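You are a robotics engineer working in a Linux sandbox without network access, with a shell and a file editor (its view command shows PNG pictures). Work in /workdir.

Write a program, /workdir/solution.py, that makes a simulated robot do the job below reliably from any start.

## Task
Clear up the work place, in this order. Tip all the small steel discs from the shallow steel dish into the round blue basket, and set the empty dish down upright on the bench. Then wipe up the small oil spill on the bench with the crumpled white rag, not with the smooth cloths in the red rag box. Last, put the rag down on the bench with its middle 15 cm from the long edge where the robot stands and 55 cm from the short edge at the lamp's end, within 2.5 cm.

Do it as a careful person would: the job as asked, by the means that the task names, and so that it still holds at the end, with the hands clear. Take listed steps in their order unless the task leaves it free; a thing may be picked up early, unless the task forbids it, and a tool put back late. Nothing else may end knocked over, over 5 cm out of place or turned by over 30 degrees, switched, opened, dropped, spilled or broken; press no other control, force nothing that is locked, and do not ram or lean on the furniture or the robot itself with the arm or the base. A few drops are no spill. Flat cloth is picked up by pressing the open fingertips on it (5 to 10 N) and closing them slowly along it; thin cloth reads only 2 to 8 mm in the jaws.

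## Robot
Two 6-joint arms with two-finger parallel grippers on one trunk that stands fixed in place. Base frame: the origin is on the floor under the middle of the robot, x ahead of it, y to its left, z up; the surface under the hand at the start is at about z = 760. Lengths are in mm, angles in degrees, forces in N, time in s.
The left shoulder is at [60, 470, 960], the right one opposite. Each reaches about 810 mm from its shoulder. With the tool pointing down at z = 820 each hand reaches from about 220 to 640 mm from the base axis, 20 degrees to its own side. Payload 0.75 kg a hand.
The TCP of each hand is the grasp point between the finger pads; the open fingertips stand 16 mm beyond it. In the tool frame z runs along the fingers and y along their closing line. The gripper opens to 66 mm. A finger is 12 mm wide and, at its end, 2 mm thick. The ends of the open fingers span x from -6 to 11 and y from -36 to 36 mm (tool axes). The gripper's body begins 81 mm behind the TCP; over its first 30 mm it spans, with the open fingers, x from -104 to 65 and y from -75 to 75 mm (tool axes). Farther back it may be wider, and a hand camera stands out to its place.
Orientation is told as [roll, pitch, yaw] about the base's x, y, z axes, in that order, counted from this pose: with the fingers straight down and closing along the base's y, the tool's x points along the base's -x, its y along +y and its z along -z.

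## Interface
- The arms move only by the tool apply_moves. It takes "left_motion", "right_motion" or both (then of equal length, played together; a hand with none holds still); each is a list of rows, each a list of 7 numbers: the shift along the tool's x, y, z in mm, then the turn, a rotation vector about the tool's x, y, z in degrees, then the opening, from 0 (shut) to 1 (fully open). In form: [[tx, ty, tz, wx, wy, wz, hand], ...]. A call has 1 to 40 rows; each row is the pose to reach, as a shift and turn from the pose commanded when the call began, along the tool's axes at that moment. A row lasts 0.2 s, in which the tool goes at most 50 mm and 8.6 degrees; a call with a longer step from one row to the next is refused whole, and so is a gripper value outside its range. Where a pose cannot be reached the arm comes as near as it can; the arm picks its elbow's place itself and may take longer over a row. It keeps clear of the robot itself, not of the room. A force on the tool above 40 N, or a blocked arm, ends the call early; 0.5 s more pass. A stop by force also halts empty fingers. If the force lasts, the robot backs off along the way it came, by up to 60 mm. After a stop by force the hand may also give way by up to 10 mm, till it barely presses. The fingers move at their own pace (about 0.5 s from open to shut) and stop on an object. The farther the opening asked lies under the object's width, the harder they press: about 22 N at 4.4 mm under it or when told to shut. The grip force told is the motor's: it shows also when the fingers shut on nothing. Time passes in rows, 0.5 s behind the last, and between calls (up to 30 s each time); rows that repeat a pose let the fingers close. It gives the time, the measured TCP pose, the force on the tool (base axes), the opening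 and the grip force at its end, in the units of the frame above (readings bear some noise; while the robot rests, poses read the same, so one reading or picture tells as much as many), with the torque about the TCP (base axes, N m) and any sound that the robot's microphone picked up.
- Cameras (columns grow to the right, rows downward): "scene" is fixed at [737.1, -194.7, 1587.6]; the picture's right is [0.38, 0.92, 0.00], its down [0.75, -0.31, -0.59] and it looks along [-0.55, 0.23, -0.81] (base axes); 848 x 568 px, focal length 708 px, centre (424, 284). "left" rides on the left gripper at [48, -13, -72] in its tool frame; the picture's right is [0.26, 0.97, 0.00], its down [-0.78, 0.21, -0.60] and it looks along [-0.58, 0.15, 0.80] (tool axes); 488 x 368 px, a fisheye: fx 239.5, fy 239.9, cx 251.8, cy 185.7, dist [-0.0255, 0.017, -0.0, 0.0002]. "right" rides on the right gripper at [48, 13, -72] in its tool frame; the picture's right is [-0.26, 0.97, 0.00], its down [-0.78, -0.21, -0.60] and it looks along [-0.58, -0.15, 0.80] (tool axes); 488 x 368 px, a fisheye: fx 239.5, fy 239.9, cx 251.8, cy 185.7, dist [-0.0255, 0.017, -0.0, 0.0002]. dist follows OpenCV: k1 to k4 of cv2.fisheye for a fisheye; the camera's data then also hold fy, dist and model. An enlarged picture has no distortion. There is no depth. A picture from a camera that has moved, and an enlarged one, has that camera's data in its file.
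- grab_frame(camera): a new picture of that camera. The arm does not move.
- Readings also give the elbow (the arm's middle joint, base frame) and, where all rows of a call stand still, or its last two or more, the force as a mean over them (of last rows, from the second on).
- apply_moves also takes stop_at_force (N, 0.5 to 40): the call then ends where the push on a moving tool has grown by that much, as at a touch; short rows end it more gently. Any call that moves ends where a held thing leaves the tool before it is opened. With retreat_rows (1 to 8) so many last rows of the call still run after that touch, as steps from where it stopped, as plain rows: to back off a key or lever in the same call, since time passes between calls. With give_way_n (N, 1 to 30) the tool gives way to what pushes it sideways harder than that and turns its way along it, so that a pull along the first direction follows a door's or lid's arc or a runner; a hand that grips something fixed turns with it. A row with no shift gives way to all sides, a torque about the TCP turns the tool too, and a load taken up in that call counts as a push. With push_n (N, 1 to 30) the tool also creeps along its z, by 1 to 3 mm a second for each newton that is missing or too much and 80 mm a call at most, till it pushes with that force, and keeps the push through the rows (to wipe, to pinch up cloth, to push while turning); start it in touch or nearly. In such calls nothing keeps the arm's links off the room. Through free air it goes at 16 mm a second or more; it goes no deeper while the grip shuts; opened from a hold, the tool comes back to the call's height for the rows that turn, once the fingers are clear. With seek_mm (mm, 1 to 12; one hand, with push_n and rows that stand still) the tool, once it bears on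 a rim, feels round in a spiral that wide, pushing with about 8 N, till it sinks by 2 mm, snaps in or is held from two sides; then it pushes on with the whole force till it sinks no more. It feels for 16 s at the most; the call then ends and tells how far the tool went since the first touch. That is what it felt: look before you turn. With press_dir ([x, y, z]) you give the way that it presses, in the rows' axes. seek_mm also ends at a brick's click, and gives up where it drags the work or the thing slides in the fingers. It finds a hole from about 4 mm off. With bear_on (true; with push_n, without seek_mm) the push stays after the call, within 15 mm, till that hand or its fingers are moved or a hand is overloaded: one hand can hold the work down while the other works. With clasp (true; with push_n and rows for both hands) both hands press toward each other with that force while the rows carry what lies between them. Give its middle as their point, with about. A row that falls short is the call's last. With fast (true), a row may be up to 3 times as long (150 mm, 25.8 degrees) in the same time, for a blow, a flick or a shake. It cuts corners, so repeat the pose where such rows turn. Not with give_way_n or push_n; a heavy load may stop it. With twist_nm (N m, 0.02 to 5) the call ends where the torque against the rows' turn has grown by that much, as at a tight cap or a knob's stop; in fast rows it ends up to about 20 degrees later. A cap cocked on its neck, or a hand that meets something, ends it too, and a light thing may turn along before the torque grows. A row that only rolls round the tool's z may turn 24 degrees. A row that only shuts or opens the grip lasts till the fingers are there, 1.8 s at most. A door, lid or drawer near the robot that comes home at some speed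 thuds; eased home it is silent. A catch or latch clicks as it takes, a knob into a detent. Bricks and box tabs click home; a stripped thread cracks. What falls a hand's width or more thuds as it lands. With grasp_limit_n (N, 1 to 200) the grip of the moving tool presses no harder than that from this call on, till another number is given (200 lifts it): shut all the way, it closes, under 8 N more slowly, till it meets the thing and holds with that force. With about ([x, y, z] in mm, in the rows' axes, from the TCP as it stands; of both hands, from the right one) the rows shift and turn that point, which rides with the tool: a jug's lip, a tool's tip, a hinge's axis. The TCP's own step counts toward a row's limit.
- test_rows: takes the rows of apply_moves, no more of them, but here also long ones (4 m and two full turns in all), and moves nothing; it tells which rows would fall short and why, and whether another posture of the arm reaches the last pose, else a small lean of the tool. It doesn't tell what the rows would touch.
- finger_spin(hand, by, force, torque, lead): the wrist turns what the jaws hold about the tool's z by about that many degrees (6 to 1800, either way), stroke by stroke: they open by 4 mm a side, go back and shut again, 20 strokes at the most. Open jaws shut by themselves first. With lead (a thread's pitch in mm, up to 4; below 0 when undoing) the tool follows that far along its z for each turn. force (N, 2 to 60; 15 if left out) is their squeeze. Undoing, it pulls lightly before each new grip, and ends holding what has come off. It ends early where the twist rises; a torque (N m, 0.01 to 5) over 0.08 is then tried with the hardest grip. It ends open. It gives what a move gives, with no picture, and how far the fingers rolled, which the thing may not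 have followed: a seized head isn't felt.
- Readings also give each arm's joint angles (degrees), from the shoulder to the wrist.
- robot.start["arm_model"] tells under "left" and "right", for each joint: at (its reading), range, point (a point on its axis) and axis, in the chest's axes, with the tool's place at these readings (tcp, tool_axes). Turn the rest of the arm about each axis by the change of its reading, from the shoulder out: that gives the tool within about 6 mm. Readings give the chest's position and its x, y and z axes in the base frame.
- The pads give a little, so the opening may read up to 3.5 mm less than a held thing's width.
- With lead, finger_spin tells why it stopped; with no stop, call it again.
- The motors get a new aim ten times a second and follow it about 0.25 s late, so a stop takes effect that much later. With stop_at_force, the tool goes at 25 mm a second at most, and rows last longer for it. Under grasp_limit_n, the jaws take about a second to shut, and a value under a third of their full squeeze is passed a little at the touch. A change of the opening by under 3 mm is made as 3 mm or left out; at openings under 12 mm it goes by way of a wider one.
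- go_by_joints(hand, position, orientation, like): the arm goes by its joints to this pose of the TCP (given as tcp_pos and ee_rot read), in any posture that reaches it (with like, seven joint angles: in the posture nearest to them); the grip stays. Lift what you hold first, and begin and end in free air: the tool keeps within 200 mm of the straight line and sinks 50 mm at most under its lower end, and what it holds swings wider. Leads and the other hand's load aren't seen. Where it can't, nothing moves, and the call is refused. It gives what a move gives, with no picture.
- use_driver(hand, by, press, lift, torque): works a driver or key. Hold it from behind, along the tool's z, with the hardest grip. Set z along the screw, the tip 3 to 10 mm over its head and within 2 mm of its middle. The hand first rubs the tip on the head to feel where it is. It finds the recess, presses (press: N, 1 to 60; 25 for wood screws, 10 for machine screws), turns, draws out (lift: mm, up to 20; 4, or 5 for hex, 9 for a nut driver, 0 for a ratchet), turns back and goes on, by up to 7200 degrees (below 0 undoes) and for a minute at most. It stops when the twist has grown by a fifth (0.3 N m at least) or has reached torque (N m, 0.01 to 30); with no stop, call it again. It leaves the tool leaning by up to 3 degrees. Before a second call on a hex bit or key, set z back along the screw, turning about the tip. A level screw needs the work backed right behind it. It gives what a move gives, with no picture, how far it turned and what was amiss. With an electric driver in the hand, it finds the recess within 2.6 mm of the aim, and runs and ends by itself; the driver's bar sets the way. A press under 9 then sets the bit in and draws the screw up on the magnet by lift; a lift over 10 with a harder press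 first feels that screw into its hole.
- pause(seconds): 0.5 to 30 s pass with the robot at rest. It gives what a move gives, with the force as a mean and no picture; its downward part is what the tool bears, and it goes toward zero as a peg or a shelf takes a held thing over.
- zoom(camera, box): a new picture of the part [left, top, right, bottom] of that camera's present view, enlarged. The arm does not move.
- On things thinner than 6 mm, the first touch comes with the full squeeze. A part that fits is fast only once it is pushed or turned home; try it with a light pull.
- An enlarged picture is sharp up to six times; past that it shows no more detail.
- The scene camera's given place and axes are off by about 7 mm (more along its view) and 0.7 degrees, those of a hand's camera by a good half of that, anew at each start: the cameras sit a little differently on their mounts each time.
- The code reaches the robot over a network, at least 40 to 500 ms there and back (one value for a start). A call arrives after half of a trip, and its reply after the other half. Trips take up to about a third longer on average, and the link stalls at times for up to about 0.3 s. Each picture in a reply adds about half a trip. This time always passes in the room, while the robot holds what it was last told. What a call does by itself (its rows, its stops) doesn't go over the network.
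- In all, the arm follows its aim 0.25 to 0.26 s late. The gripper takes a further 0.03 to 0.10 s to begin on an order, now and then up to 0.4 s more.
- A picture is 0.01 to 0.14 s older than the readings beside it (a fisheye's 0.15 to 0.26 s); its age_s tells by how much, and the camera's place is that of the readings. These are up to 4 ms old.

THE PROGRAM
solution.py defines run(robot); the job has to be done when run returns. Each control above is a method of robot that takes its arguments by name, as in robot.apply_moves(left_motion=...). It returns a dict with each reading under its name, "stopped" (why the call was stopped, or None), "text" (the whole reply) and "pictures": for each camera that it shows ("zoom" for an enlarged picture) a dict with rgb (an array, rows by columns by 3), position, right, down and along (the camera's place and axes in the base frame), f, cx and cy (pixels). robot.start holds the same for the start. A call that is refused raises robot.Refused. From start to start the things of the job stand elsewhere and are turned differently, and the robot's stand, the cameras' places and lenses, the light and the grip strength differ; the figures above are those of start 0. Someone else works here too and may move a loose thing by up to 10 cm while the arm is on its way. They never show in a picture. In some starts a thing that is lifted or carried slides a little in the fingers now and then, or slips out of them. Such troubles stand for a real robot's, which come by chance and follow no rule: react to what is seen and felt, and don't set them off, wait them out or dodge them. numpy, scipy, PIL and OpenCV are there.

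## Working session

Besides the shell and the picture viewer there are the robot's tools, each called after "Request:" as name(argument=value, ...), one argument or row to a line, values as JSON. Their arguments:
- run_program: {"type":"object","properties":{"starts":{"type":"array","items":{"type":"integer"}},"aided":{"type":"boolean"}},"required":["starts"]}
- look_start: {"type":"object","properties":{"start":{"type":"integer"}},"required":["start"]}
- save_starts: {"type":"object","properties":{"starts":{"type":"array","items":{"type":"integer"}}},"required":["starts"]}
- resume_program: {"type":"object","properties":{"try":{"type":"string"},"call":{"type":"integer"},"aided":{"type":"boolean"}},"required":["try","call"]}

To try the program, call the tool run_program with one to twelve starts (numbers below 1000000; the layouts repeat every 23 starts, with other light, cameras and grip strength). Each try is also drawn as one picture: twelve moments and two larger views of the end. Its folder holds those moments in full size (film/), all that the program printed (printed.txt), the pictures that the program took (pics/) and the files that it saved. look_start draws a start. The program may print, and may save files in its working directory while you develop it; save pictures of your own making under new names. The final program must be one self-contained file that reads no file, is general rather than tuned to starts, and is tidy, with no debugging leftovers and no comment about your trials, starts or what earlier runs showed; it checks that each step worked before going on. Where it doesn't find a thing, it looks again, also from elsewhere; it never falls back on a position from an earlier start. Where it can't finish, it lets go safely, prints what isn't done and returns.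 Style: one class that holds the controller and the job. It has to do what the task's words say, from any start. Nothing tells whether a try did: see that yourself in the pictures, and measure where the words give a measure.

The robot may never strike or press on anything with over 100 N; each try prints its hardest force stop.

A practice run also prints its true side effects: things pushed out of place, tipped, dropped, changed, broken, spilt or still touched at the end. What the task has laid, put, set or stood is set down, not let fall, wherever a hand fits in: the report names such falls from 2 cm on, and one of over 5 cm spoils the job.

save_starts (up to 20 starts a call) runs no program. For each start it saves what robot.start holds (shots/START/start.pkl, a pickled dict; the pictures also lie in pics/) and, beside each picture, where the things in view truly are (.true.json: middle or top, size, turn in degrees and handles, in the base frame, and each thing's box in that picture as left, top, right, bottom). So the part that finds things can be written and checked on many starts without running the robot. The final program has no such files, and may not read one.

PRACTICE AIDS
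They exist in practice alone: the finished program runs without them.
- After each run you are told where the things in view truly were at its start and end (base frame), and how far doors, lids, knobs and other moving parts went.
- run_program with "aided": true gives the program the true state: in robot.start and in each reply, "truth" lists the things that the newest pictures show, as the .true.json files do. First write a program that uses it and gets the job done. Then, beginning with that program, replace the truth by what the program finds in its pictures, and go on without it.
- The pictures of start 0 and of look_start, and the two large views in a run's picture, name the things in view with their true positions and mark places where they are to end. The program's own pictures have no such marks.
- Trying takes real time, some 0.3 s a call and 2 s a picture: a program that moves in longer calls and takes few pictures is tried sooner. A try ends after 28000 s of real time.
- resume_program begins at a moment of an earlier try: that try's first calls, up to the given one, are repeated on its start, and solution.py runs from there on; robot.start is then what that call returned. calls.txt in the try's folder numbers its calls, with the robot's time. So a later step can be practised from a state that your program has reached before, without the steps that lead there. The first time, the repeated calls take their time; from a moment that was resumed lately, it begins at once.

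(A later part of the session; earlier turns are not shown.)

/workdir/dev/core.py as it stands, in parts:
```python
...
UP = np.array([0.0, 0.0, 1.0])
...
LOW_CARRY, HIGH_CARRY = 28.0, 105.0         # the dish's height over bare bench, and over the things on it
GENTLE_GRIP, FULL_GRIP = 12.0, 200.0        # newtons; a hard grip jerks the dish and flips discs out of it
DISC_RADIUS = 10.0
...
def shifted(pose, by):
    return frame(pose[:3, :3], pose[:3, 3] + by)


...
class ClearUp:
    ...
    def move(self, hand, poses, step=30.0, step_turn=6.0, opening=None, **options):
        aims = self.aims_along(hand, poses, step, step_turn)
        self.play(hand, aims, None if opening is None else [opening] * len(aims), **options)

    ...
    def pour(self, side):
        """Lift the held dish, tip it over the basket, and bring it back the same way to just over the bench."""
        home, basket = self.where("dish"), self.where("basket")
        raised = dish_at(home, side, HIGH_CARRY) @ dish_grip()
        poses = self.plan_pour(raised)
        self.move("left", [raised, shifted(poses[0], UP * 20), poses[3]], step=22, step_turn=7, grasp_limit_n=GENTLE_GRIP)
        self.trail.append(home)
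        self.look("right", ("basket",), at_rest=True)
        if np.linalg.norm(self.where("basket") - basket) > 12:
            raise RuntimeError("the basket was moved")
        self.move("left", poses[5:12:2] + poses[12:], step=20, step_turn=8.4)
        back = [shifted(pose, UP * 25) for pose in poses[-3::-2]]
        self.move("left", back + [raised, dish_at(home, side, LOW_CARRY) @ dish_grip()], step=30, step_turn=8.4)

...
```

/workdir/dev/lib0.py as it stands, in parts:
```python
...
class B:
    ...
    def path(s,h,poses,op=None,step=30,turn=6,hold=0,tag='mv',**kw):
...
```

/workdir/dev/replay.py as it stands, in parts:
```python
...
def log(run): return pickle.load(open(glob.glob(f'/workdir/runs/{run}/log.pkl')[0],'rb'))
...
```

```bash
cd /workdir; sed -n 620,905p dev/core.py; cat dev/exp1.py; cat dev/wrap.py; cat dev/mk.sh
```

```text
        for thinnest, known, least, bare in searches:
            things = self.white_things(view, BENCH_Z + 8, thinnest, known)
            found = [patch for patch in things if least < patch.area < LARGEST_RAG and patch.on_bench > bare
                     and (near is None or np.linalg.norm(patch.centre - near) < 150)]
            if found:
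                for patch in things:
                    self.paper[cell_of(patch.points)] |= patch.area > LARGEST_RAG and known is False
                return max(found, key=lambda patch: patch.area * patch.on_bench ** 2)
        return None

    def oil_in(self, view, speck=2.0):
        """Patches that are yellower than the bench and wider than specks, and the cells that could be judged."""
        light, shown = self.from_above(view, (view.rgb / 255.0) ** 2.2, BENCH_Z)
        bench = (self.from_above(view, view.colours.bench, BENCH_Z)[0] > 0.5) & shown
        white = self.from_above(view, view.colours.white, BENCH_Z)[0] > 0.5
        if bench.sum() < 500:
            return [], bench
        red, green, blue = cv2.GaussianBlur(light, (0, 0), 0.8).transpose(2, 0, 1)
        usual = np.median((green - red)[bench])
        yellow = (green - blue - np.median((green - blue)[bench]) / usual * (green - red)) / usual
        shown &= ~grown(opened(white, 14), 12) & (self.inside("basket", CELLS) < 0) & (self.inside("long", CELLS) > 8)
        oil = shown & (yellow > 0.12) & (green + blue - 2 * red < 1.75 * usual)
        return [patch for patch in patches(oil, grown(opened(oil, speck), 4), 2, bench | white, shown)
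                if patch.on_bench > 0.6], shown

    def room(self, level):
        """For each cell, how far it lies outside all things that rise above a level; the dish does not count."""
        free = closed(self.tops <= level, 4) | (self.inside("dish", CELLS) > -10)
        free &= (self.inside("basket", CELLS) < -2) & (CELLS[..., 0] > PLATFORM_X)
        return depth_in(free) - depth_in(~free)

    @staticmethod
    def clearance(room, points):
        """How far points stay from the things on the bench and from the robot's platform."""
        above = points[:, 2] - np.where(points[:, 0] < PLATFORM_X + 10, PLATFORM_Z, CLUTTER_Z)
        return np.maximum(room[cell_of(points)], above).min()

    def goal(self):
        inward = np.array([heading(self.state[SKEW] + angle)[:2] for angle in (0, -90)])
        return np.linalg.solve(inward, np.r_[self.where("long"), self.where("short")] + GOAL)

    def free_spot(self, near, radius, allowed=True):
        """The nearest place with bare bench all round it, or else the roomiest one near by."""
        room = np.minimum(self.room(BENCH_Z), self.inside("long", CELLS) + 5)
        cost = np.linalg.norm(CELLS - near, axis=2) + 8 * np.maximum(radius - room, 0) + np.where(allowed, 0, 1e3)
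        return CELLS[np.unravel_index(cost.argmin(), cost.shape)]

    # Moving

    def call(self, control, **arguments):
        self.reading = getattr(self.robot, control)(**arguments)
        return not self.reading["stopped"]

    def holds(self, hand):
        return self.opening[hand] == 0 and 0.8 < self.reading[hand + "_width"] < 30

    def travel(self, hand, pose):
        """Go by the joints, with an empty hand, to a pose in free air; tells whether it is in reach."""
        joints = self.joints_for(hand, pose)
        if joints is None:
            return False
        self.rise(hand, 125)
        aim = self.forward(hand, joints)[0]
        angles = Rotation.from_matrix(aim[:3, :3] @ FINGERS_DOWN).as_euler("xyz", degrees=True)
        if not self.call("go_by_joints", hand=hand, position=aim[:3, 3].tolist(), orientation=angles.tolist(),
                         like=np.insert(joints, 2, 0).tolist()):
            self.aim[hand] = self.read_pose(hand)
            raise RuntimeError(f"the {hand} arm was stopped on its way")
        self.aim[hand] = aim
        return True

    def play(self, hand, aims, openings=None, **options):
        """Send commanded poses as rows. With push_n, the rows go on at the height that the push has found."""
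        openings = [self.opening[hand]] * len(aims) if openings is None else openings
        start = self.aim[hand]
        for first in range(0, len(aims), 40):
            rows = []
            for aim, opening in zip(aims[first:first + 40], openings[first:]):
                step = np.linalg.inv(start) @ aim
                rows.append([*step[:3, 3].tolist(), *turn_of(step[:3, :3]).tolist(), float(opening)])
            done = self.call("apply_moves", **{hand + "_motion": rows}, **options)
            start, self.aim[hand], self.opening[hand] = aim, aim, opening
            if not done:
                self.aim[hand] = self.read_pose(hand)
                if self.reading[hand + "_width"] > 30:
                    self.opening[hand] = min(self.reading[hand + "_width"] / FULL_OPENING, 0.98)
                raise RuntimeError(self.reading["stopped"])
            if "push_n" in options:
                self.aim[hand] = shifted(aim, UP * (self.read_pose(hand)[2, 3] - aim[2, 3]))

    def aims_along(self, hand, poses, step, step_turn=6.0):
        """The commands that lead the tool on straight lines through these poses."""
        aims, joints, last = [self.aim[hand]], self.read_joints(hand), self.tool(hand)
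        for pose in poses:
            path = self.joint_path(hand, between(last, pose, 40, 8), joints)
            if path is None:
                raise RuntimeError(f"the {hand} arm cannot reach that far")
            joints, last = path[-1], pose
            aims += between(aims[-1], self.forward(hand, joints)[0], step, step_turn)
        return aims[1:]

    def move(self, hand, poses, step=30.0, step_turn=6.0, opening=None, **options):
        aims = self.aims_along(hand, poses, step, step_turn)
        self.play(hand, aims, None if opening is None else [opening] * len(aims), **options)

    def nudge(self, hand, by, step=10.0):
        """Shift the command, whatever the soft joints have made of it so far."""
        self.play(hand, between(self.aim[hand], shifted(self.aim[hand], by), step, 6))

    def rise(self, hand, height):
        """Go straight up, if the tool is lower than this over the bench."""
        short = BENCH_Z + height - self.aim[hand][2, 3]
        if short > 10:
            self.nudge(hand, UP * short, 25)

    def centre_over(self, hand, xy, within):
        """Make up for the joints' give until the tool is over a place."""
        for _ in range(3):
            miss = xy - self.tool(hand)[:2, 3]
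            if np.linalg.norm(miss) < within:
                break
            self.nudge(hand, np.r_[miss, 0])

    def press(self, hand, force, aims=None, openings=None):
        """Bear down on the bench, standing still or along these commands."""
        aims = aims or [self.aim[hand]] * (6 if openings is None else len(openings))
        self.play(hand, aims, openings, push_n=force, press_dir=(-self.aim[hand][2, :3]).tolist())

    def set_jaws(self, hand, opening, rows=3):
        openings = [*np.linspace(self.opening[hand], opening, rows + 1)[1:], opening]
        self.play(hand, [self.aim[hand]] * len(openings), openings, grasp_limit_n=FULL_GRIP)

    def close_along_bench(self, hand, force):
        """Shut the fingers slowly while they bear down, and go on when a fold escapes them on the way."""
        for tries_left in range(6, -1, -1):
            opening = self.reading[hand + "_width"] / FULL_OPENING
            try:
                return self.press(hand, force, openings=np.r_[np.arange(opening, 0, -1 / 12)[1:], 0, 0, 0, 0])
            except RuntimeError as error:
                if "left the tool" not in str(error) or not tries_left:
                    raise

    def park(self, hand):
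        self.travel(hand, tool_at((300, 330 if hand == "left" else -330), BENCH_Z + 290))

    def facing(self, hand, xy, height, pitch, swing=0.0):
        """Pose of a tool over a place, turned by `swing` from facing away from its shoulder."""
        away = xy - self.shoulder(hand)[:2]
        return tool_at(xy, BENCH_Z + height, np.degrees(np.arctan2(away[1], away[0])) + swing, pitch)

    def reaching(self, hand, xy, spare):
        """The easiest pose with the fingertips on a place, the hand clear of things and reach to spare, or None."""
        outward, room = unit(xy - self.shoulder(hand)[:2]), self.room(FLAT_Z)
        poses = []
        for pitch in (0, -8, 10, -16, 20, -24, -32):
            for swing in (0, -30, 30, -60, 60, -90, 90):
                axes = self.facing(hand, xy, 0, pitch)[:3, :3] @ turn(UP * swing)
                pose = frame(axes, np.r_[xy, BENCH_Z] - TIP_LENGTH * axes[:, 2])
                lack = max(3 - self.clearance(room, place(pose, np.r_[HAND, FINGERS])), 0)
                poses.append((10 * lack + abs(pitch) + abs(swing) / 6, pose))
        poses.sort(key=lambda option: option[0])
        for cost, pose in poses:
            if cost < poses[0][0] + 60 and all(self.at_ease(hand, shifted(pose, [*outward * spare, up]))
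                                               for up in (0, 120)):
                return pose
        return None

    def hand_for(self, xy, hands=("left", "right"), spare=20.0):
        """The first of these hands that reaches a place, and its pose there."""
        for hand in hands:
            pose = self.reaching(hand, xy, spare)
            if pose is not None:
                return hand, pose
        raise RuntimeError("a thing lies out of reach")

    # Searching

    def look_down_on(self, hand, xy, height=220.0, swing=0.0):
        """Look at a place so that it shows just over the gap between the open fingers."""
        side = -1 if hand == "left" else 1
        for pitch in (0, -10, -20, -30):
            pose = self.facing(hand, xy, height, pitch, swing)
            camera, line = place(pose, [48, 13 * side, -72]), pose[:3, :3] @ [-0.3, -0.1 * side, 1]
            foot = camera[:2] + line[:2] * (BENCH_Z - camera[2]) / line[2]
            if self.travel(hand, shifted(pose, [*(xy - foot), 0])):
                break
        return self.look(hand)

    def views_round(self, hand, xy, height=220.0):
        """Looks at a place: first from above, then from all round it."""
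        yield self.look_down_on(hand, xy, height)
        yield self.look_down_on(hand, xy, 270, 40)
        for angle in (0, 90, -90, 180):
            aside = xy + 110 * heading(angle)[:2]
            yield self.look_down_on(hand, aside.clip([PLATFORM_X + 60, -480], [600, 480]), 240)

    def find(self, name, height=220.0):
        """A picture from above that shows the dish or the basket."""
        for view in self.views_round("left", self.where(name), height):
            if name in view.seen:
                return view
        raise RuntimeError(f"the {name} was not found")

    def find_rag(self, hand):
        """The rag, seen whole, near the place where it was last."""
        for view in self.views_round(hand, self.rag):
            rag = self.rag_in(view, self.rag)
            if rag is not None and (rag.cut > 0.1 or np.linalg.norm(rag.centre - self.rag) > 50):
                rag = self.rag_in(self.look_down_on(hand, rag.centre, 240), rag.centre)
            if rag is not None and rag.cut < 0.3:
                self.rag = rag.centre
                return rag
        raise RuntimeError("the rag was not found")

    def survey(self):
        """Map the bench's edges, the dish and the basket, and learn both arms' errors on the way."""
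        self.park("right")
        edge = self.where("long")[0] if "long" in self.mapped else PLATFORM_X
        stations = ((150, 400, 270, 70, 0), (130, 380, 200, 10, 15), (140, 170, 190, -55, 10), (120, 170, 220, 0, 15),
                    (190, 440, 230, 100, 0), (90, 450, 200, 60, -10), (150, 20, 250, -45, 10), (230, 260, 250, 0, 20))
        for count, (x, y, height, yaw, pitch) in enumerate(stations, 1):
            self.travel("left", tool_at((edge + x, y), BENCH_Z + height, yaw, pitch))
            self.look("left")
            if count >= 4 and self.mapped == set(MAP_STATE):
                break
        else:
            raise RuntimeError("not found: " + ", ".join(sorted(set(MAP_STATE) - self.mapped)))
        self.park("left")
        self.note_spill_and_rag(self.look_down_on("right", self.where("basket") - [70, 70]))
        self.park("right")

    # The dish and its discs

    def grip_side(self, xy, liked):
        """The heading of that side of a dish at xy where the hand has most room."""
        room, scores = self.room(FLAT_Z), {}
        for side in range(-30, 211, 15):
            pose = dish_at(xy, side) @ dish_grip()
            outline = np.r_[HAND, FINGERS - np.sign(FINGERS) * [0, (FULL_OPENING - DISH_OPENING) / 2, 0]]
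            if all(self.at_ease("left", shifted(pose, UP * up)) for up in (0, 130)):
                scores[side] = min(self.clearance(room, place(pose, outline)), 25) - abs(side - liked) / 30
        if not scores:
            raise RuntimeError("the dish is out of reach")
        return max(scores, key=scores.get)

    def grasp_dish(self):
        """Take the dish by its wall, after a last look from close by."""
        for _ in range(4):
            centre = self.where("dish")
            side = self.grip_side(centre, 150)
            hover = dish_at(centre, side) @ dish_grip() @ frame(np.eye(3), [0, 0, -48])
            self.travel("left", shifted(hover, UP * 80))
            self.move("left", [hover], step=15, opening=DISH_OPENING / FULL_OPENING)
            if "dish" not in self.look("left", ("basket", "dish", "long")).seen:
                self.find("dish")
            elif np.linalg.norm(self.where("dish") - centre) < 12:
                break
        else:
            raise RuntimeError("the dish was not found from close by")
        target = (dish_at(self.where("dish"), side) @ dish_grip())[:3, 3]
        self.nudge("left", target + 10 * UP - self.tool("left")[:3, 3], step=8)
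        self.centre_over("left", target[:2], 6)
        self.set_jaws("left", DISH_RELEASE / FULL_OPENING, 2)
        self.press("left", 2)
        self.set_jaws("left", 0, 4)
        if not self.holds("left"):
            raise RuntimeError("the fingers missed the dish")
        self.holding["left"] = "dish"
        self.tops[self.inside("dish", CELLS) > -10] = BENCH_Z
        return side

    def pour_poses(self, lip_side, toward):
        """Tool poses that tilt the dish over its lip at `lip_side`, as low over the basket as is safe."""
        poses, lip = [], RIMS["dish"][0] * heading(lip_side) + UP * (RIMS["dish"][1] - BENCH_Z)
        for tilt in range(32, 121, 4):
            axes = turn(np.cross(UP, heading(toward)) * tilt) @ turn(UP * (toward - lip_side))
            dish = frame(axes, np.r_[self.where("basket"), 0] - 22 * heading(toward) * min(tilt / 90, 1) - axes @ lip)
            tool = dish @ dish_grip()
            poses.append(shifted(tool, UP * max(CLUTTER_Z + 15 - place(tool, HAND)[:, 2].min(),
                                                RIMS["basket"][1] + 22 - place(dish, DISH)[:, 2].min())))
        return poses

    def plan_pour(self, start):
        for lip_side in (-135, -120, -105, -90):
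            for toward in (40, 50, 60, 70, 80, 30):
                poses = self.pour_poses(lip_side, toward)

# ---- experiment: repeated carries ----
import time
np.set_printoptions(precision=1, suppress=True, linewidth=200)
def run(robot):
    j = ClearUp(robot); t0 = time.time()
    for hand in ARM_STATE: j.take_in(hand, robot.start["pictures"][hand], ("basket", "dish", "long"))
    j.survey(); j.find("dish", 170); side = j.grasp_dish(); home = j.where("dish")
    rng = np.random.default_rng(int(abs(home[0]) * 100))
    def state():
        T = j.reading.get('truth') or []
        d = [t for t in T if 'dish' in t['name']][0]; c = np.array(d['centre'])
        n = sum(t['name'] == 'sample disc' and np.linalg.norm(np.array(t['centre']) - c) < 58 and t['centre'][2] > 763 for t in T)
        tool = j.tool('left')
        return (c - tool[:3, 3]) @ tool[:3, :3], d['tilt'], n, j.reading['left_width']
    f = open('log.txt', 'w'); events = []; last = 10; done = 0
    for k in range(14):
        try:
            a = state()
            raised = dish_at(home, side, HIGH_CARRY) @ dish_grip(); poses = j.plan_pour(raised)
            j.move("left", [raised, shifted(poses[0], UP * 20), poses[1]], step=22, step_turn=7, grasp_limit_n=GENTLE_GRIP)
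            b = state()
            j.move("left", [shifted(poses[0], UP * 20), raised, dish_at(home, side, 10) @ dish_grip()], step=30, step_turn=7)
            c = state(); done += 1
            print(k, a, b, c, file=f)
            if c[2] < last or abs(c[1] - a[1]) > 4: events.append((k, a, b, c))
            last = c[2]
            j.press("left", 2); j.set_jaws("left", DISH_RELEASE / FULL_OPENING)
            T = j.reading['truth']
            j.nudge("left", np.r_[rng.normal(0, 2, 2), 2]); j.press("left", 2); j.set_jaws("left", 0, 4)
            if not j.holds("left"): raise RuntimeError("missed")
        except RuntimeError as e:
            events.append((k, str(e)[:60], state())); print(k, e, state(), file=f)
            j.holding['left'] = None; j.let_go('left'); j.relocate('dish', home); j.find("dish", 170); side = j.grasp_dish(); home = j.where("dish"); last = state()[2]
    f.close()
    print('cycles', done, 'real', round(time.time() - t0))
    for e in events: print(str(e).replace('array', '').replace('np.int64', ''))


# ---- development logging ----
import pickle, traceback, time
DISH_ONLY = False
MISPOUR = False
FAULTS = False
T0 = time.time()
np.set_printoptions(precision=1, suppress=True, linewidth=200)
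class Logged:
    def __init__(s, robot):
        s.r = robot; s.start = robot.start; s.Refused = robot.Refused; s.log = [dict(robot.start, call='start', args={})]; s.job = None; s.n = 0
    def __getattr__(s, name):
        def f(**a):
            import sys
            fr = sys._getframe(1); who = []
            while fr and len(who) < 2:
                if fr.f_code.co_name not in ('call', 'play', 'f', 'move', '<listcomp>'): who.append(fr.f_code.co_name)
                fr = fr.f_back
            r = getattr(s.r, name)(**a); s.n += 1
            s.log.append(dict(r, call=name, args=a, state=s.job.state.copy(), who=who))
            if 'time_s' in r and name != 'pause':
                h = a.get('hand') or ('left' if 'left_motion' in a else 'right'); j = s.job; old = j.reading; j.reading = r
                t = j.tool(h); j.reading = old
                extra = [l for l in r['text'].split('\n') if l and not l.startswith(('left_', 'right_', 'chest', 'time_s', 'left joints', 'right joints'))]
                print(f"#{s.n} {r['time_s']:5.1f} [{time.time() - T0:4.0f}] {'<'.join(who):24s} {h[0]} true", t[:3, 3], 'read', r[h + '_tcp_pos'], 'F', np.round(r[h + '_contact_force']), 'w', r[h + '_width'], r[h + '_gripper_force'], r['stopped'] or '', ' | '.join(extra)[:200])
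            return r
        return f
def inject(job, robot):
    d = [t['centre'] for t in robot.start['truth'] if 'dish' in t['name']][0][:2]
    modes = {(273,178):'dishA',(261,132):'dishB',(308,223):'basketA',(364,205):'basketB',(271,137):'rag',(273,157):'ragdrop1',
             (429,225):'ragdrop2',(297,133):'ragdrop3',(249,193):'dishdrop1',(340,271):'dishdrop2',(336,215):'ragB',(278,94):'dishdrop3'}
    mode = min(modes.items(), key=lambda m: np.linalg.norm(np.subtract(m[0], d)))[1]; print('MODE', mode)
    def before(name, act, nth=1):
        f = getattr(job, name); c = [0]
        def g(*a, **k):
            c[0] += 1
            if c[0] == nth: print('FAULT', name); act(*a)
            return f(*a, **k)
        setattr(job, name, g)
    def shift(name, by): job.state[MAP_STATE[name]] += by
    def drop(hand, by):
        job.nudge(hand, np.array(by, float), 15); job.set_jaws(hand, 0.6); job.nudge(hand, UP * 45, 15); job.set_jaws(hand, 0)
        raise RuntimeError('what was held has left the tool')
    def ragshift(by): job.rag = job.rag + by
    if mode == 'dishA': before('grasp_dish', lambda: shift('dish', [40, 80]))
    if mode == 'dishB': before('grasp_dish', lambda: shift('dish', [30, -90]))
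    if mode == 'basketA': before('pour', lambda s: shift('basket', [-70, -50]))
    if mode == 'basketB': before('pour', lambda s: shift('basket', [-20, 80]))
    if mode == 'rag': before('pinch_rag', lambda h: ragshift([50, 85])); before('pinch_rag', lambda h: ragshift([-20, 95]), 2)
    if mode == 'ragB': before('pinch_rag', lambda h: ragshift([-40, 30])); before('pinch_rag', lambda h: ragshift([35, -25]), 2)
    if mode == 'ragdrop1': before('wipe', lambda o: drop('right', [20, -40, 0]), 2)
    if mode == 'ragdrop2': before('lay_rag', lambda h, xy: drop(h, [40, 110, 0]), 2)
    if mode == 'ragdrop3': before('wipe', lambda o: drop('right', [0, -30, 0]), 1)
    if mode == 'dishdrop1': before('pour', lambda s: drop('left', [0, 0, 35]))
    if mode == 'dishdrop2': before('set_dish_down', lambda s: drop('left', [20, 60, 0]))
    if mode == 'dishdrop3': before('pour', lambda s: drop('left', [0, 0, 110]))
def run(robot):
    import sys
    real = sys.stdout; sys.stdout = open('log.txt', 'w')
    L = Logged(robot); job = L.job = ClearUp(L)
    reg = job.register
    def register(view, names):
        reg(view, names)
        print(f"   pic#{L.n} {view.hand} saw", sorted(view.seen), 'basket', job.where('basket'), 'dish', job.where('dish'), 'goal', job.goal(), 'skew', job.state[SKEW].round(1))
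    job.register = register
    if DISH_ONLY: job.wipe_up = job.put_rag_away = lambda *a: None
    if MISPOUR:
        pp = job.pour_poses
        job.pour_poses = lambda *a: [shifted(p, [-135, 0, 0]) for p in pp(*a)]
    if FAULTS: inject(job, robot)
    def noisy(f):
        def g():
            try: return f()
            except Exception as e: print('MISHAP', f.__name__, type(e).__name__, e); raise
        return g
    for n in ('survey', 'empty_dish', 'gather_discs', 'wipe_up', 'put_rag_away'): setattr(job, n, noisy(getattr(job, n)))
    sd = job.stray_discs
    def stray_discs(v):
        r = sd(v); print('#   strays', [(p.centre.round().tolist(), int(p.area)) for p in r]); return r
    job.stray_discs = stray_discs
    try: job.run()
    except Exception: print(traceback.format_exc())
    finally:
        pickle.dump(L.log, open('log.pkl', 'wb')); sys.stdout.close(); sys.stdout = real
        print(''.join(l[:170].rstrip() + '\n' for l in open('log.txt') if not l.startswith(('#', '   pic')))[-900:], f'real {time.time() - T0:.0f} s')
#!/bin/sh
cd /workdir; cat dev/core.py dev/wrap.py > solution.py; python3 -m py_compile solution.py && rm -rf __pycache__
```

```bash
cd /workdir/dev; python3 - <<'E'
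s=open('core.py').read()
s=s.replace('''        self.move("left", [raised, shifted(poses[0], UP * 20), poses[3]], step=22, step_turn=7, grasp_limit_n=GENTLE_GRIP)
''','''        way = [raised, shifted(poses[0], UP * 20), poses[3]]
        self.move("left", way, step=22, step_turn=7, grasp_limit_n=GENTLE_GRIP)
''')
s=s.replace("# newtons; a hard grip jerks the dish and flips discs out of it","# newtons, for the filled dish and for all else")
open('core.py','w').write(s)
E
awk 'length>120' core.py; sed -i 's/^DISH_ONLY = False/DISH_ONLY = True/' wrap.py; sh mk.sh; ls ../runs | tail -3; cat ev.py | head -60; cat ev2.py
```

```text
031_start30
031_start7
031_start95
from replay import *
import sys,os,re
ims=[]
for d in sorted(glob.glob(f'/workdir/runs/{sys.argv[1]}_start*'),key=lambda p:int(p.split('start')[-1])):
    run=os.path.basename(d); L=log(run)
    T=[(i,t) for i,r in enumerate(L) for t in (r.get('truth') or [])]
    b=[t['centre'] for i,t in T if t['name']=='blue basket']; o=np.array(b[0][:2])-[445,40]
    rag=[t['centre'] for i,t in T if t['name']=='white rag'][-1]
    who=[r.get('who',[''])[0]+'<'+r.get('who',['',''])[-1] for r in L]
    n=max(sum(t['name']=='sample disc' and np.linalg.norm(np.array(t['centre'][:2])-b[-1][:2])<60 for t in (r.get('truth') or [])) for r in L)
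    print(run,'rag err',np.array(rag[:2])-o-[345,270],'discs seen in basket',n,'passes',who.count('nudge<wipe'),'pinches',who.count('nudge<pinch_rag'),
      'closes',who.count('press<close_along_bench'),'fetch',who.count('travel<fetch_disc'),'looks',who.count('travel<look_down_on'),'thud',sum('thud' in r.get('text','') for r in L))
    z=([np.zeros((9,9,3),np.uint8)]+[r['pictures']['zoom']['rgb'] for r in L if r['call']=='zoom'])[-1]
    im=cv2.resize(z[...,::-1],(380,250)).copy(); cv2.putText(im,run,(4,240),0,.55,(0,255,255),1); ims.append(im)
while len(ims)%4: ims.append(ims[0]*0)
cv2.imwrite('/workdir/dev/t.png',np.vstack([np.hstack(ims[i:i+4]) for i in range(0,len(ims),4)]))
"""Unaided runs: sheet of the last zoom of each run, enhanced, from the pics folder."""
import glob,sys,os,cv2,numpy as np
ims=[]
for d in sorted(glob.glob(f'/workdir/runs/{sys.argv[1]}_start*'),key=lambda p:int(p.split('start')[-1])):
    z=sorted(glob.glob(d+'/pics/*zoom*.png')); im=cv2.imread(z[-1]) if z else np.zeros((9,9,3),np.uint8)
    calls=open(d+'/calls.txt').read()
    print(os.path.basename(d),'zooms',len(z),'calls',calls.count('\n'))
    im=cv2.resize(im,(380,250),interpolation=cv2.INTER_AREA); cv2.putText(im,os.path.basename(d),(4,240),0,.55,(0,255,255),1); ims.append(im)
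while len(ims)%4: ims.append(ims[0]*0)
cv2.imwrite('/workdir/dev/t.png',np.vstack([np.hstack(ims[i:i+4]) for i in range(0,len(ims),4)]))
```

Request:
run_program(
  starts=[2314,2316,7,19,25,93],
  aided=true,
)

```text
start 2314: the program ran to its end; ended at 104 s after 56 calls; force stops 0; side effects: none; picture: runs/032_start2314/film.png
truly, at the start (base frame, mm): steel sample dish middle [338.0, 279.0, 772.0], turned -119.0 degrees; blue basket middle [445.0, 90.0, 793.0], turned -90.0 degrees; sample disc middle [332.0, 268.0, 765.0], turned -22.0 degrees; sample disc middle [350.0, 279.0, 765.0], turned -22.0 degrees; sample disc middle [332.0, 289.0, 765.0], turned -57.0 degrees; sample disc middle [322.0, 250.0, 765.0], turned -85.0 degrees; sample disc middle [351.0, 249.0, 765.0], turned -112.0 degrees; sample disc middle [369.0, 270.0, 765.0], turned -73.0 degrees; sample disc middle [365.0, 298.0, 765.0], turned -70.0 degrees; sample disc middle [340.0, 311.0, 765.0], turned -113.0 degrees; sample disc middle [314.0, 301.0, 765.0], turned -113.0 degrees; sample disc middle [306.0, 273.0, 765.0], turned 1.0 degrees; green bench top top [635.0, -600.0, 760.0], turned -90.0 degrees; white rag middle [313.0, -147.0, 768.0], its own corners [[227.0, -169.0, 760.0], [348.0, -232.0, 760.0], [387.0, -119.0, 764.0], [282.0, -55.0, 760.0]], 76% lying open; dimmer dial middle [557.0, 186.0, 797.0], turned to 0.0 degrees (shut 0.0, open 270.0); lamp dimmer middle [582.0, 294.0, 794.0], turned -5.0 degrees
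truly, at the end (base frame, mm): steel sample dish middle [422.0, 479.0, 772.0], turned -123.0 degrees; blue basket middle [445.0, 90.0, 793.0], turned -90.0 degrees; sample disc middle [463.0, 102.0, 765.0], turned 158.0 degrees; sample disc middle [459.0, 123.0, 765.0], turned -163.0 degrees; sample disc middle [443.0, 106.0, 768.0], turned 73.0 degrees; sample disc middle [478.0, 104.0, 766.0], turned -3.0 degrees; sample disc middle [447.0, 100.0, 768.0], turned 88.0 degrees; sample disc middle [436.0, 102.0, 765.0], turned 136.0 degrees; sample disc middle [444.0, 121.0, 766.0], turned 15.0 degrees; sample disc middle [433.0, 118.0, 767.0], turned -148.0 degrees; sample disc middle [463.0, 117.0, 766.0], turned -4.0 degrees; sample disc middle [453.0, 82.0, 767.0], turned -128.0 degrees; green bench top top [635.0, -600.0, 760.0], turned -90.0 degrees; white rag middle [313.0, -147.0, 768.0], its own corners [[227.0, -169.0, 760.0], [348.0, -232.0, 760.0], [387.0, -119.0, 764.0], [282.0, -55.0, 760.0]], 76% lying open; steel disc middle [316.0, -327.0, 764.0], turned -14.0 degrees; steel disc middle [313.0, -340.0, 763.0], turned -11.0 degrees
truly, parts that move: dimmer dial turns from 0 (shut) to 270 (open) degrees: 0 at the start, 0 to 0 on the way, 0 at the end
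 real 143 s

start 2316: the program ran to its end; ended at 137 s after 73 calls; force stops 0; side effects: none; picture: runs/032_start2316/film.png
truly, at the start (base frame, mm): steel sample dish middle [271.0, 137.0, 772.0], turned 175.0 degrees; blue basket middle [445.0, 40.0, 793.0], turned -90.0 degrees; sample disc middle [259.0, 138.0, 765.0], turned -88.0 degrees; sample disc middle [276.0, 126.0, 765.0], turned -88.0 degrees; sample disc middle [278.0, 147.0, 765.0], turned -123.0 degrees; sample disc middle [238.0, 140.0, 765.0], turned -150.0 degrees; sample disc middle [249.0, 113.0, 765.0], turned -178.0 degrees; sample disc middle [276.0, 105.0, 765.0], turned -139.0 degrees; sample disc middle [299.0, 120.0, 765.0], turned -136.0 degrees; sample disc middle [301.0, 149.0, 765.0], turned -179.0 degrees; sample disc middle [281.0, 168.0, 765.0], turned -179.0 degrees; sample disc middle [253.0, 164.0, 765.0], turned -65.0 degrees; green bench top top [635.0, -650.0, 760.0], turned -90.0 degrees; white rag middle [313.0, -197.0, 768.0], its own corners [[227.0, -219.0, 760.0], [348.0, -282.0, 760.0], [387.0, -169.0, 764.0], [282.0, -105.0, 760.0]], 76% lying open; dimmer dial middle [557.0, 136.0, 797.0], turned to 0.0 degrees (shut 0.0, open 270.0); lamp dimmer middle [582.0, 244.0, 794.0], turned -5.0 degrees
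truly, at the end (base frame, mm): steel sample dish middle [416.0, 437.0, 772.0], turned 167.0 degrees; blue basket middle [445.0, 40.0, 793.0], turned -90.0 degrees; sample disc middle [471.0, 49.0, 766.0], turned -62.0 degrees; sample disc middle [464.0, 66.0, 766.0], turned -116.0 degrees; sample disc middle [450.0, 74.0, 765.0], turned 55.0 degrees; sample disc middle [477.0, 29.0, 765.0], turned 123.0 degrees; sample disc middle [450.0, 41.0, 765.0], turned -51.0 degrees; sample disc middle [433.0, 29.0, 765.0], turned 20.0 degrees; sample disc middle [451.0, 51.0, 766.0], turned -106.0 degrees; sample disc middle [434.0, 62.0, 766.0], turned -86.0 degrees; sample disc middle [422.0, 72.0, 768.0], turned -48.0 degrees; sample disc middle [426.0, 43.0, 766.0], turned 16.0 degrees; white rag middle [313.0, -197.0, 768.0], its own corners [[227.0, -219.0, 760.0], [348.0, -282.0, 760.0], [387.0, -169.0, 764.0], [282.0, -105.0, 760.0]], 76% lying open; steel disc middle [316.0, -377.0, 764.0], turned -14.0 degrees; steel disc middle [320.0, -369.0, 761.0], turned -67.0 degrees; steel disc middle [336.0, -377.0, 764.0], turned 27.0 degrees
truly, parts that move: dimmer dial turns from 0 (shut) to 270 (open) degrees: 0 at the start, 0 to 0 on the way, 0 at the end
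MISHAP empty_dish RuntimeError stopped in row 6 (left hand): the held thing left the tool; the commanded pose is now the measured one
 real 171 s

start 7: the program ran to its end; ended at 109 s after 56 calls; force stops 0; side effects: none; picture: runs/032_start7/film.png
truly, at the start (base frame, mm): steel sample dish middle [265.0, 200.0, 772.0], turned 116.0 degrees; blue basket middle [445.0, 40.0, 793.0], turned -90.0 degrees; sample disc middle [260.0, 211.0, 765.0], turned -147.0 degrees; sample disc middle [258.0, 190.0, 765.0], turned -147.0 degrees; sample disc middle [277.0, 199.0, 765.0], turned 178.0 degrees; sample disc middle [250.0, 229.0, 765.0], turned 151.0 degrees; sample disc middle [233.0, 207.0, 765.0], turned 123.0 degrees; sample disc middle [240.0, 179.0, 765.0], turned 162.0 degrees; sample disc middle [265.0, 167.0, 765.0], turned 165.0 degrees; sample disc middle [291.0, 180.0, 765.0], turned 122.0 degrees; sample disc middle [297.0, 208.0, 765.0], turned 122.0 degrees; sample disc middle [279.0, 230.0, 765.0], turned -124.0 degrees; white rag middle [313.0, -197.0, 768.0], its own corners [[227.0, -219.0, 760.0], [349.0, -282.0, 760.0], [387.0, -168.0, 764.0], [282.0, -105.0, 760.0]], 76% lying open; dimmer dial middle [557.0, 136.0, 797.0], turned to 0.0 degrees (shut 0.0, open 270.0); small red box middle [594.0, -72.0, 798.0], turned -98.0 degrees; passed disc middle [451.0, -310.0, 770.0], turned -61.0 degrees
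truly, at the end (base frame, mm): steel sample dish middle [423.0, 421.0, 772.0], turned 113.0 degrees; blue basket middle [445.0, 40.0, 793.0], turned -90.0 degrees; sample disc middle [465.0, 34.0, 765.0], turned 104.0 degrees; sample disc middle [465.0, 68.0, 766.0], turned 143.0 degrees; sample disc middle [446.0, 75.0, 767.0], turned -20.0 degrees; sample disc middle [435.0, 74.0, 767.0], turned -37.0 degrees; sample disc middle [449.0, 49.0, 766.0], turned 108.0 degrees; sample disc middle [482.0, 56.0, 768.0], turned 30.0 degrees; sample disc middle [438.0, 63.0, 769.0], turned 154.0 degrees; sample disc middle [448.0, 59.0, 769.0], turned -133.0 degrees; sample disc middle [466.0, 50.0, 768.0], turned -27.0 degrees; white rag middle [313.0, -197.0, 768.0], its own corners [[227.0, -219.0, 760.0], [349.0, -282.0, 760.0], [387.0, -168.0, 764.0], [282.0, -105.0, 760.0]], 76% lying open; steel disc middle [317.0, -377.0, 764.0], turned -14.0 degrees; steel disc middle [336.0, -377.0, 764.0], turned 27.0 degrees; steel disc middle [320.0, -369.0, 761.0], turned -67.0 degrees; steel disc middle [313.0, -390.0, 763.0], turned -11.0 degrees
truly, parts that move: dimmer dial turns from 0 (shut) to 270 (open) degrees: 0 at the start, 0 to 0 on the way, 0 at the end
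 real 146 s

start 19: the program ran to its end; ended at 90 s after 56 calls; force stops 0; side effects: none; picture: runs/032_start19/film.png
truly, at the start (base frame, mm): steel sample dish middle [297.0, 133.0, 772.0], turned -2.0 degrees; blue basket middle [495.0, 90.0, 793.0], turned -90.0 degrees; sample disc middle [309.0, 133.0, 765.0], turned 95.0 degrees; sample disc middle [291.0, 144.0, 765.0], turned 95.0 degrees; sample disc middle [291.0, 123.0, 765.0], turned 60.0 degrees; sample disc middle [330.0, 132.0, 765.0], turned 32.0 degrees; sample disc middle [318.0, 158.0, 765.0], turned 5.0 degrees; sample disc middle [291.0, 165.0, 765.0], turned 44.0 degrees; sample disc middle [268.0, 148.0, 765.0], turned 47.0 degrees; sample disc middle [267.0, 120.0, 765.0], turned 4.0 degrees; sample disc middle [289.0, 101.0, 765.0], turned 4.0 degrees; sample disc middle [316.0, 107.0, 765.0], turned 118.0 degrees; white rag middle [363.0, -147.0, 768.0], its own corners [[277.0, -169.0, 760.0], [399.0, -232.0, 760.0], [437.0, -118.0, 764.0], [332.0, -55.0, 760.0]], 76% lying open; steel disc middle [370.0, -319.0, 761.0], turned -67.0 degrees; passed disc middle [501.0, -260.0, 770.0], turned -61.0 degrees; steel disc middle [396.0, -314.0, 761.0], turned -9.0 degrees
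truly, at the end (base frame, mm): steel sample dish middle [469.0, 481.0, 772.0], turned 57.0 degrees; blue basket middle [495.0, 90.0, 793.0], turned -90.0 degrees; sample disc middle [498.0, 126.0, 767.0], turned 98.0 degrees; sample disc middle [521.0, 113.0, 766.0], turned -130.0 degrees; sample disc middle [519.0, 108.0, 765.0], turned 105.0 degrees; sample disc middle [475.0, 117.0, 765.0], turned 103.0 degrees; sample disc middle [502.0, 120.0, 769.0], turned 71.0 degrees; sample disc middle [501.0, 117.0, 767.0], turned 95.0 degrees; sample disc middle [518.0, 92.0, 766.0], turned 76.0 degrees; sample disc middle [531.0, 97.0, 774.0], turned 106.0 degrees; sample disc middle [510.0, 97.0, 768.0], turned 108.0 degrees; sample disc middle [488.0, 96.0, 765.0], turned 82.0 degrees; green bench top top [685.0, -600.0, 760.0], turned -90.0 degrees; white rag middle [363.0, -147.0, 768.0], its own corners [[277.0, -169.0, 760.0], [399.0, -232.0, 760.0], [437.0, -118.0, 764.0], [332.0, -55.0, 760.0]], 76% lying open; steel disc middle [345.0, -351.0, 763.0], turned -57.0 degrees; steel disc middle [353.0, -334.0, 761.0], turned -59.0 degrees
truly, parts that move: dimmer dial turns from 0 (shut) to 270 (open) degrees: 0 at the start, 0 to 0 on the way, 0 at the end
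 real 134 s

start 25: the program ran to its end; ended at 102 s after 56 calls; force stops 0; side effects: none; picture: runs/032_start25/film.png
truly, at the start (base frame, mm): steel sample dish middle [268.0, 134.0, 772.0], turned 108.0 degrees; blue basket middle [445.0, 40.0, 793.0], turned -90.0 degrees; sample disc middle [264.0, 146.0, 765.0], turned -155.0 degrees; sample disc middle [260.0, 125.0, 765.0], turned -155.0 degrees; sample disc middle [280.0, 132.0, 765.0], turned 170.0 degrees; sample disc middle [258.0, 165.0, 765.0], turned 142.0 degrees; sample disc middle [237.0, 145.0, 765.0], turned 115.0 degrees; sample disc middle [240.0, 117.0, 765.0], turned 154.0 degrees; sample disc middle [264.0, 102.0, 765.0], turned 157.0 degrees; sample disc middle [291.0, 111.0, 765.0], turned 114.0 degrees; sample disc middle [300.0, 137.0, 765.0], turned 114.0 degrees; sample disc middle [286.0, 161.0, 765.0], turned -132.0 degrees; green bench top top [635.0, -650.0, 760.0], turned -90.0 degrees; white rag middle [313.0, -197.0, 768.0], its own corners [[227.0, -219.0, 760.0], [349.0, -282.0, 760.0], [387.0, -168.0, 764.0], [282.0, -105.0, 760.0]], 76% lying open; dimmer dial middle [557.0, 136.0, 797.0], turned to 0.0 degrees (shut 0.0, open 270.0); small red box middle [594.0, -72.0, 798.0], turned -98.0 degrees
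truly, at the end (base frame, mm): steel sample dish middle [416.0, 435.0, 772.0], turned 100.0 degrees; blue basket middle [445.0, 40.0, 793.0], turned -90.0 degrees; sample disc middle [435.0, 67.0, 768.0], turned -175.0 degrees; sample disc middle [467.0, 67.0, 765.0], turned -42.0 degrees; sample disc middle [470.0, 82.0, 774.0], turned -30.0 degrees; sample disc middle [459.0, 68.0, 766.0], turned 109.0 degrees; sample disc middle [453.0, 49.0, 766.0], turned 150.0 degrees; sample disc middle [457.0, 28.0, 765.0], turned -69.0 degrees; sample disc middle [448.0, 50.0, 765.0], turned 17.0 degrees; sample disc middle [428.0, 73.0, 767.0], turned 87.0 degrees; sample disc middle [442.0, 76.0, 770.0], turned -147.0 degrees; white rag middle [313.0, -197.0, 768.0], its own corners [[227.0, -219.0, 760.0], [349.0, -282.0, 760.0], [387.0, -168.0, 764.0], [282.0, -105.0, 760.0]], 76% lying open; steel disc middle [317.0, -377.0, 764.0], turned -14.0 degrees; steel disc middle [336.0, -377.0, 764.0], turned 27.0 degrees; steel disc middle [320.0, -369.0, 761.0], turned -67.0 degrees; steel disc middle [313.0, -390.0, 763.0], turned -11.0 degrees
truly, parts that move: dimmer dial turns from 0 (shut) to 270 (open) degrees: 0 at the start, 0 to 0 on the way, 0 at the end
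 real 144 s

start 93: the program ran to its end; ended at 81 s after 56 calls; force stops 0; side effects: none; picture: runs/032_start93/film.png
truly, at the start (base frame, mm): steel sample dish middle [273.0, 178.0, 772.0], turned -14.0 degrees; blue basket middle [445.0, 40.0, 793.0], turned -90.0 degrees; sample disc middle [285.0, 175.0, 765.0], turned 83.0 degrees; sample disc middle [270.0, 190.0, 765.0], turned 83.0 degrees; sample disc middle [265.0, 169.0, 765.0], turned 48.0 degrees; sample disc middle [305.0, 170.0, 765.0], turned 20.0 degrees; sample disc middle [299.0, 198.0, 765.0], turned -7.0 degrees; sample disc middle [274.0, 211.0, 765.0], turned 32.0 degrees; sample disc middle [248.0, 199.0, 765.0], turned 35.0 degrees; sample disc middle [241.0, 171.0, 765.0], turned -8.0 degrees; sample disc middle [258.0, 149.0, 765.0], turned -8.0 degrees; sample disc middle [287.0, 148.0, 765.0], turned 106.0 degrees; green bench top top [635.0, -650.0, 760.0], turned -90.0 degrees; white rag middle [313.0, -197.0, 768.0], its own corners [[227.0, -219.0, 760.0], [349.0, -282.0, 760.0], [387.0, -168.0, 764.0], [282.0, -105.0, 760.0]], 76% lying open; dimmer dial middle [557.0, 136.0, 797.0], turned to 0.0 degrees (shut 0.0, open 270.0); lamp dimmer middle [582.0, 244.0, 794.0], turned -4.0 degrees
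truly, at the end (base frame, mm): steel sample dish middle [413.0, 431.0, 772.0], turned -26.0 degrees; blue basket middle [445.0, 40.0, 793.0], turned -90.0 degrees; sample disc middle [461.0, 71.0, 765.0], turned 27.0 degrees; sample disc middle [479.0, 72.0, 771.0], turned -39.0 degrees; sample disc middle [433.0, 51.0, 765.0], turned -31.0 degrees; sample disc middle [447.0, 65.0, 767.0], turned 150.0 degrees; sample disc middle [461.0, 75.0, 768.0], turned 54.0 degrees; sample disc middle [476.0, 52.0, 765.0], turned 78.0 degrees; sample disc middle [473.0, 19.0, 765.0], turned 130.0 degrees; sample disc middle [467.0, 36.0, 767.0], turned 111.0 degrees; sample disc middle [453.0, 27.0, 767.0], turned -153.0 degrees; white rag middle [313.0, -197.0, 768.0], its own corners [[227.0, -219.0, 760.0], [349.0, -282.0, 760.0], [387.0, -168.0, 764.0], [282.0, -105.0, 760.0]], 76% lying open; steel disc middle [317.0, -377.0, 764.0], turned -14.0 degrees; steel disc middle [336.0, -377.0, 764.0], turned 27.0 degrees; steel disc middle [320.0, -369.0, 761.0], turned -67.0 degrees; steel disc middle [313.0, -390.0, 763.0], turned -11.0 degrees
truly, parts that move: dimmer dial turns from 0 (shut) to 270 (open) degrees: 0 at the start, 0 to 0 on the way, 0 at the end
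 real 135 s
```

```bash
cd /workdir/dev; cat replay.py | head -30; python3 - <<'E'
from replay import *
import os
np.set_printoptions(precision=1,suppress=True,linewidth=200)
for d in sorted(glob.glob('/workdir/runs/032_start*')):
    run=os.path.basename(d); L=log(run); print(run)
    b=[t['centre'] for r in L for t in (r.get('truth') or []) if t['name']=='blue basket']
    n=max(sum(t['name']=='sample disc' and np.linalg.norm(np.array(t['centre'][:2])-b[-1][:2])<60 for t in (r.get('truth') or [])) for r in L)
    print(' discs in basket',n)
    for i,r in enumerate(L):
        w=r.get('who',[''])
        if r['call']=='apply_moves' and (w[0] in('pour','set_dish_down') or w[-1] in ('set_dish_down',)):
            dd=[t for t in r.get('truth') or [] if 'dish' in t['name']]
            print('  ',i,w,r['left_width'],r['left_gripper_force'],[ (t['centre'],t.get('tilt')) for t in dd], r['stopped'])
E
```

```text
import pickle,glob,numpy as np,core
from core import *
np.set_printoptions(precision=1,suppress=True,linewidth=200)
def log(run): return pickle.load(open(glob.glob(f'/workdir/runs/{run}/log.pkl')[0],'rb'))
class End(Exception): pass
class Replay:
    Refused=KeyError
    def __init__(s,L): s.L=L; s.start=L[0]; s.i=0
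    def __getattr__(s,n):
        def f(**a):
            s.i+=1
            if s.i>=len(s.L) or s.L[s.i]['call']!=n: raise End(f'{s.i} {n}')
            return s.L[s.i]
        return f
def views(run,names=("basket","dish","long","short")):
    """Re-run the filter over the logged pictures; yields (index, job, view, truth)."""
    L=log(run); j=ClearUp(Replay(L))
    for h in ARM_STATE: yield 0,j,j.take_in(h,L[0]['pictures'][h],('basket','dish','long')),L[0].get('truth')
    for i,r in enumerate(L[1:],1):
        if 'left_tcp_pos' in r:
            j.reading=r
            for h in ARM_STATE: j.opening[h]=1 if r[h+'_width']>64 else r[h+'_width']/66
        if r['call']=='grab_frame' and r['args']['camera']!='scene':
            h=r['args']['camera']; held=h=='left' and j.opening[h]<.2
            yield i,j,j.take_in(h,r['pictures'][h],[n for n in names if not(held and n=='dish')]),r.get('truth')
        if r['call']=='zoom' and r['args']['camera']!='scene': yield i,j,j.view_of(r['args']['camera'],r['pictures']['zoom']),r.get('truth')
032_start19
 discs in basket 10
   33 ['pour', 'empty_dish'] 2.2 14.4 [([448.0, 58.0, 875.0], 41)] None
   35 ['pour', 'empty_dish'] 2.2 14.7 [([489.0, 90.0, 913.0], 117)] None
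   36 ['pour', 'empty_dish'] 2.2 14.3 [([300.0, 135.0, 801.0], 3)] None
   37 ['set_dish_down', 'empty_dish'] 2.2 14.7 [([469.0, 481.0, 780.0], 3)] None
   38 ['press', 'set_dish_down'] 2.2 13.8 [([469.0, 481.0, 774.0], 3)] None
   39 ['set_jaws', 'set_dish_down'] 27.6 0.1 [([469.0, 481.0, 772.0], 0)] None
   40 ['set_dish_down', 'empty_dish'] 27.6 0.0 [([469.0, 481.0, 772.0], 0)] None
   41 ['set_jaws', 'set_dish_down'] 65.7 0.0 [([469.0, 481.0, 772.0], 0)] None
032_start2314
 discs in basket 10
   33 ['pour', 'empty_dish'] 2.4 14.5 [([397.0, 51.0, 883.0], 41)] None
   35 ['pour', 'empty_dish'] 2.4 14.7 [([438.0, 90.0, 914.0], 115)] None
   36 ['pour', 'empty_dish'] 2.4 14.0 [([339.0, 282.0, 799.0], 10)] None
   37 ['set_dish_down', 'empty_dish'] 2.4 14.2 [([420.0, 480.0, 778.0], 8)] None
   38 ['press', 'set_dish_down'] 2.4 14.2 [([420.0, 480.0, 778.0], 8)] None
   39 ['set_jaws', 'set_dish_down'] 28.3 0.0 [([422.0, 479.0, 772.0], 0)] None
   40 ['set_dish_down', 'empty_dish'] 28.3 0.1 [([422.0, 479.0, 772.0], 0)] None
   41 ['set_jaws', 'set_dish_down'] 66.0 0.1 [([422.0, 479.0, 772.0], 0)] None
032_start2316
 discs in basket 10
   33 ['pour', 'empty_dish'] 2.3 12.4 [([396.0, 2.0, 874.0], 41)] None
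   35 ['pour', 'empty_dish'] 2.3 12.5 [([431.0, 34.0, 913.0], 115)] None
   36 ['pour', 'empty_dish'] 2.5 12.9 [([273.0, 134.0, 786.0], 5)] None
   37 ['set_dish_down', 'empty_dish'] 0.0 24.3 [([300.0, 193.0, 772.0], 0)] stopped in row 6 (left hand): the held thing left the tool; the commanded pose is now the measured one
   51 ['set_dish_down', 'empty_dish'] 2.3 31.5 [([416.0, 437.0, 782.0], 4)] None
   52 ['press', 'set_dish_down'] 2.3 31.1 [([416.0, 438.0, 776.0], 4)] None
   53 ['set_jaws', 'set_dish_down'] 28.3 0.1 [([416.0, 437.0, 772.0], 0)] None
   54 ['set_dish_down', 'empty_dish'] 28.3 0.1 [([416.0, 437.0, 772.0], 0)] None
   55 ['set_jaws', 'set_dish_down'] 65.9 0.1 [([416.0, 437.0, 772.0], 0)] None
032_start25
 discs in basket 10
   33 ['pour', 'empty_dish'] 2.2 14.1 [([399.0, 0.0, 884.0], 41)] None
   35 ['pour', 'empty_dish'] 2.2 14.0 [([442.0, 40.0, 914.0], 117)] None
   36 ['pour', 'empty_dish'] 2.2 13.7 [([264.0, 139.0, 801.0], 3)] None
   37 ['set_dish_down', 'empty_dish'] 2.2 13.9 [([415.0, 435.0, 779.0], 4)] None
   38 ['press', 'set_dish_down'] 2.2 13.7 [([416.0, 436.0, 775.0], 4)] None
   39 ['set_jaws', 'set_dish_down'] 28.0 0.0 [([416.0, 435.0, 772.0], 0)] None
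   40 ['set_dish_down', 'empty_dish'] 28.3 0.0 [([416.0, 435.0, 772.0], 0)] None
   41 ['set_jaws', 'set_dish_down'] 66.1 0.0 [([416.0, 435.0, 772.0], 0)] None
032_start7
 discs in basket 10
   33 ['pour', 'empty_dish'] 2.3 14.9 [([395.0, 2.0, 875.0], 38)] None
   35 ['pour', 'empty_dish'] 2.1 14.8 [([435.0, 36.0, 912.0], 114)] None
   36 ['pour', 'empty_dish'] 2.3 14.6 [([266.0, 198.0, 792.0], 7)] None
   37 ['set_dish_down', 'empty_dish'] 2.3 13.1 [([423.0, 422.0, 777.0], 7)] None
   38 ['press', 'set_dish_down'] 2.3 13.4 [([423.0, 422.0, 777.0], 7)] None
   39 ['set_jaws', 'set_dish_down'] 27.8 0.0 [([423.0, 421.0, 772.0], 0)] None
   40 ['set_dish_down', 'empty_dish'] 27.8 0.0 [([423.0, 421.0, 772.0], 0)] None
   41 ['set_jaws', 'set_dish_down'] 65.8 0.1 [([423.0, 421.0, 772.0], 0)] None
032_start93
 discs in basket 10
   33 ['pour', 'empty_dish'] 2.7 11.0 [([400.0, 0.0, 882.0], 39)] None
   35 ['pour', 'empty_dish'] 2.7 10.3 [([440.0, 39.0, 915.0], 113)] None
   36 ['pour', 'empty_dish'] 2.4 10.1 [([269.0, 181.0, 801.0], 8)] None
   37 ['set_dish_down', 'empty_dish'] 2.4 10.0 [([412.0, 433.0, 777.0], 7)] None
   38 ['press', 'set_dish_down'] 2.4 10.0 [([413.0, 433.0, 777.0], 7)] None
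   39 ['set_jaws', 'set_dish_down'] 28.6 0.1 [([413.0, 431.0, 772.0], 0)] None
   40 ['set_dish_down', 'empty_dish'] 28.6 0.0 [([413.0, 431.0, 772.0], 0)] None
   41 ['set_jaws', 'set_dish_down'] 66.0 0.1 [([413.0, 431.0, 772.0], 0)] None
```

```bash
cd /workdir; sed -i 's/^DISH_ONLY = True/DISH_ONLY = False/' dev/wrap.py; cp dev/core.py dev/core_033.py; cp dev/core.py solution.py
```

```text
(no output)
```

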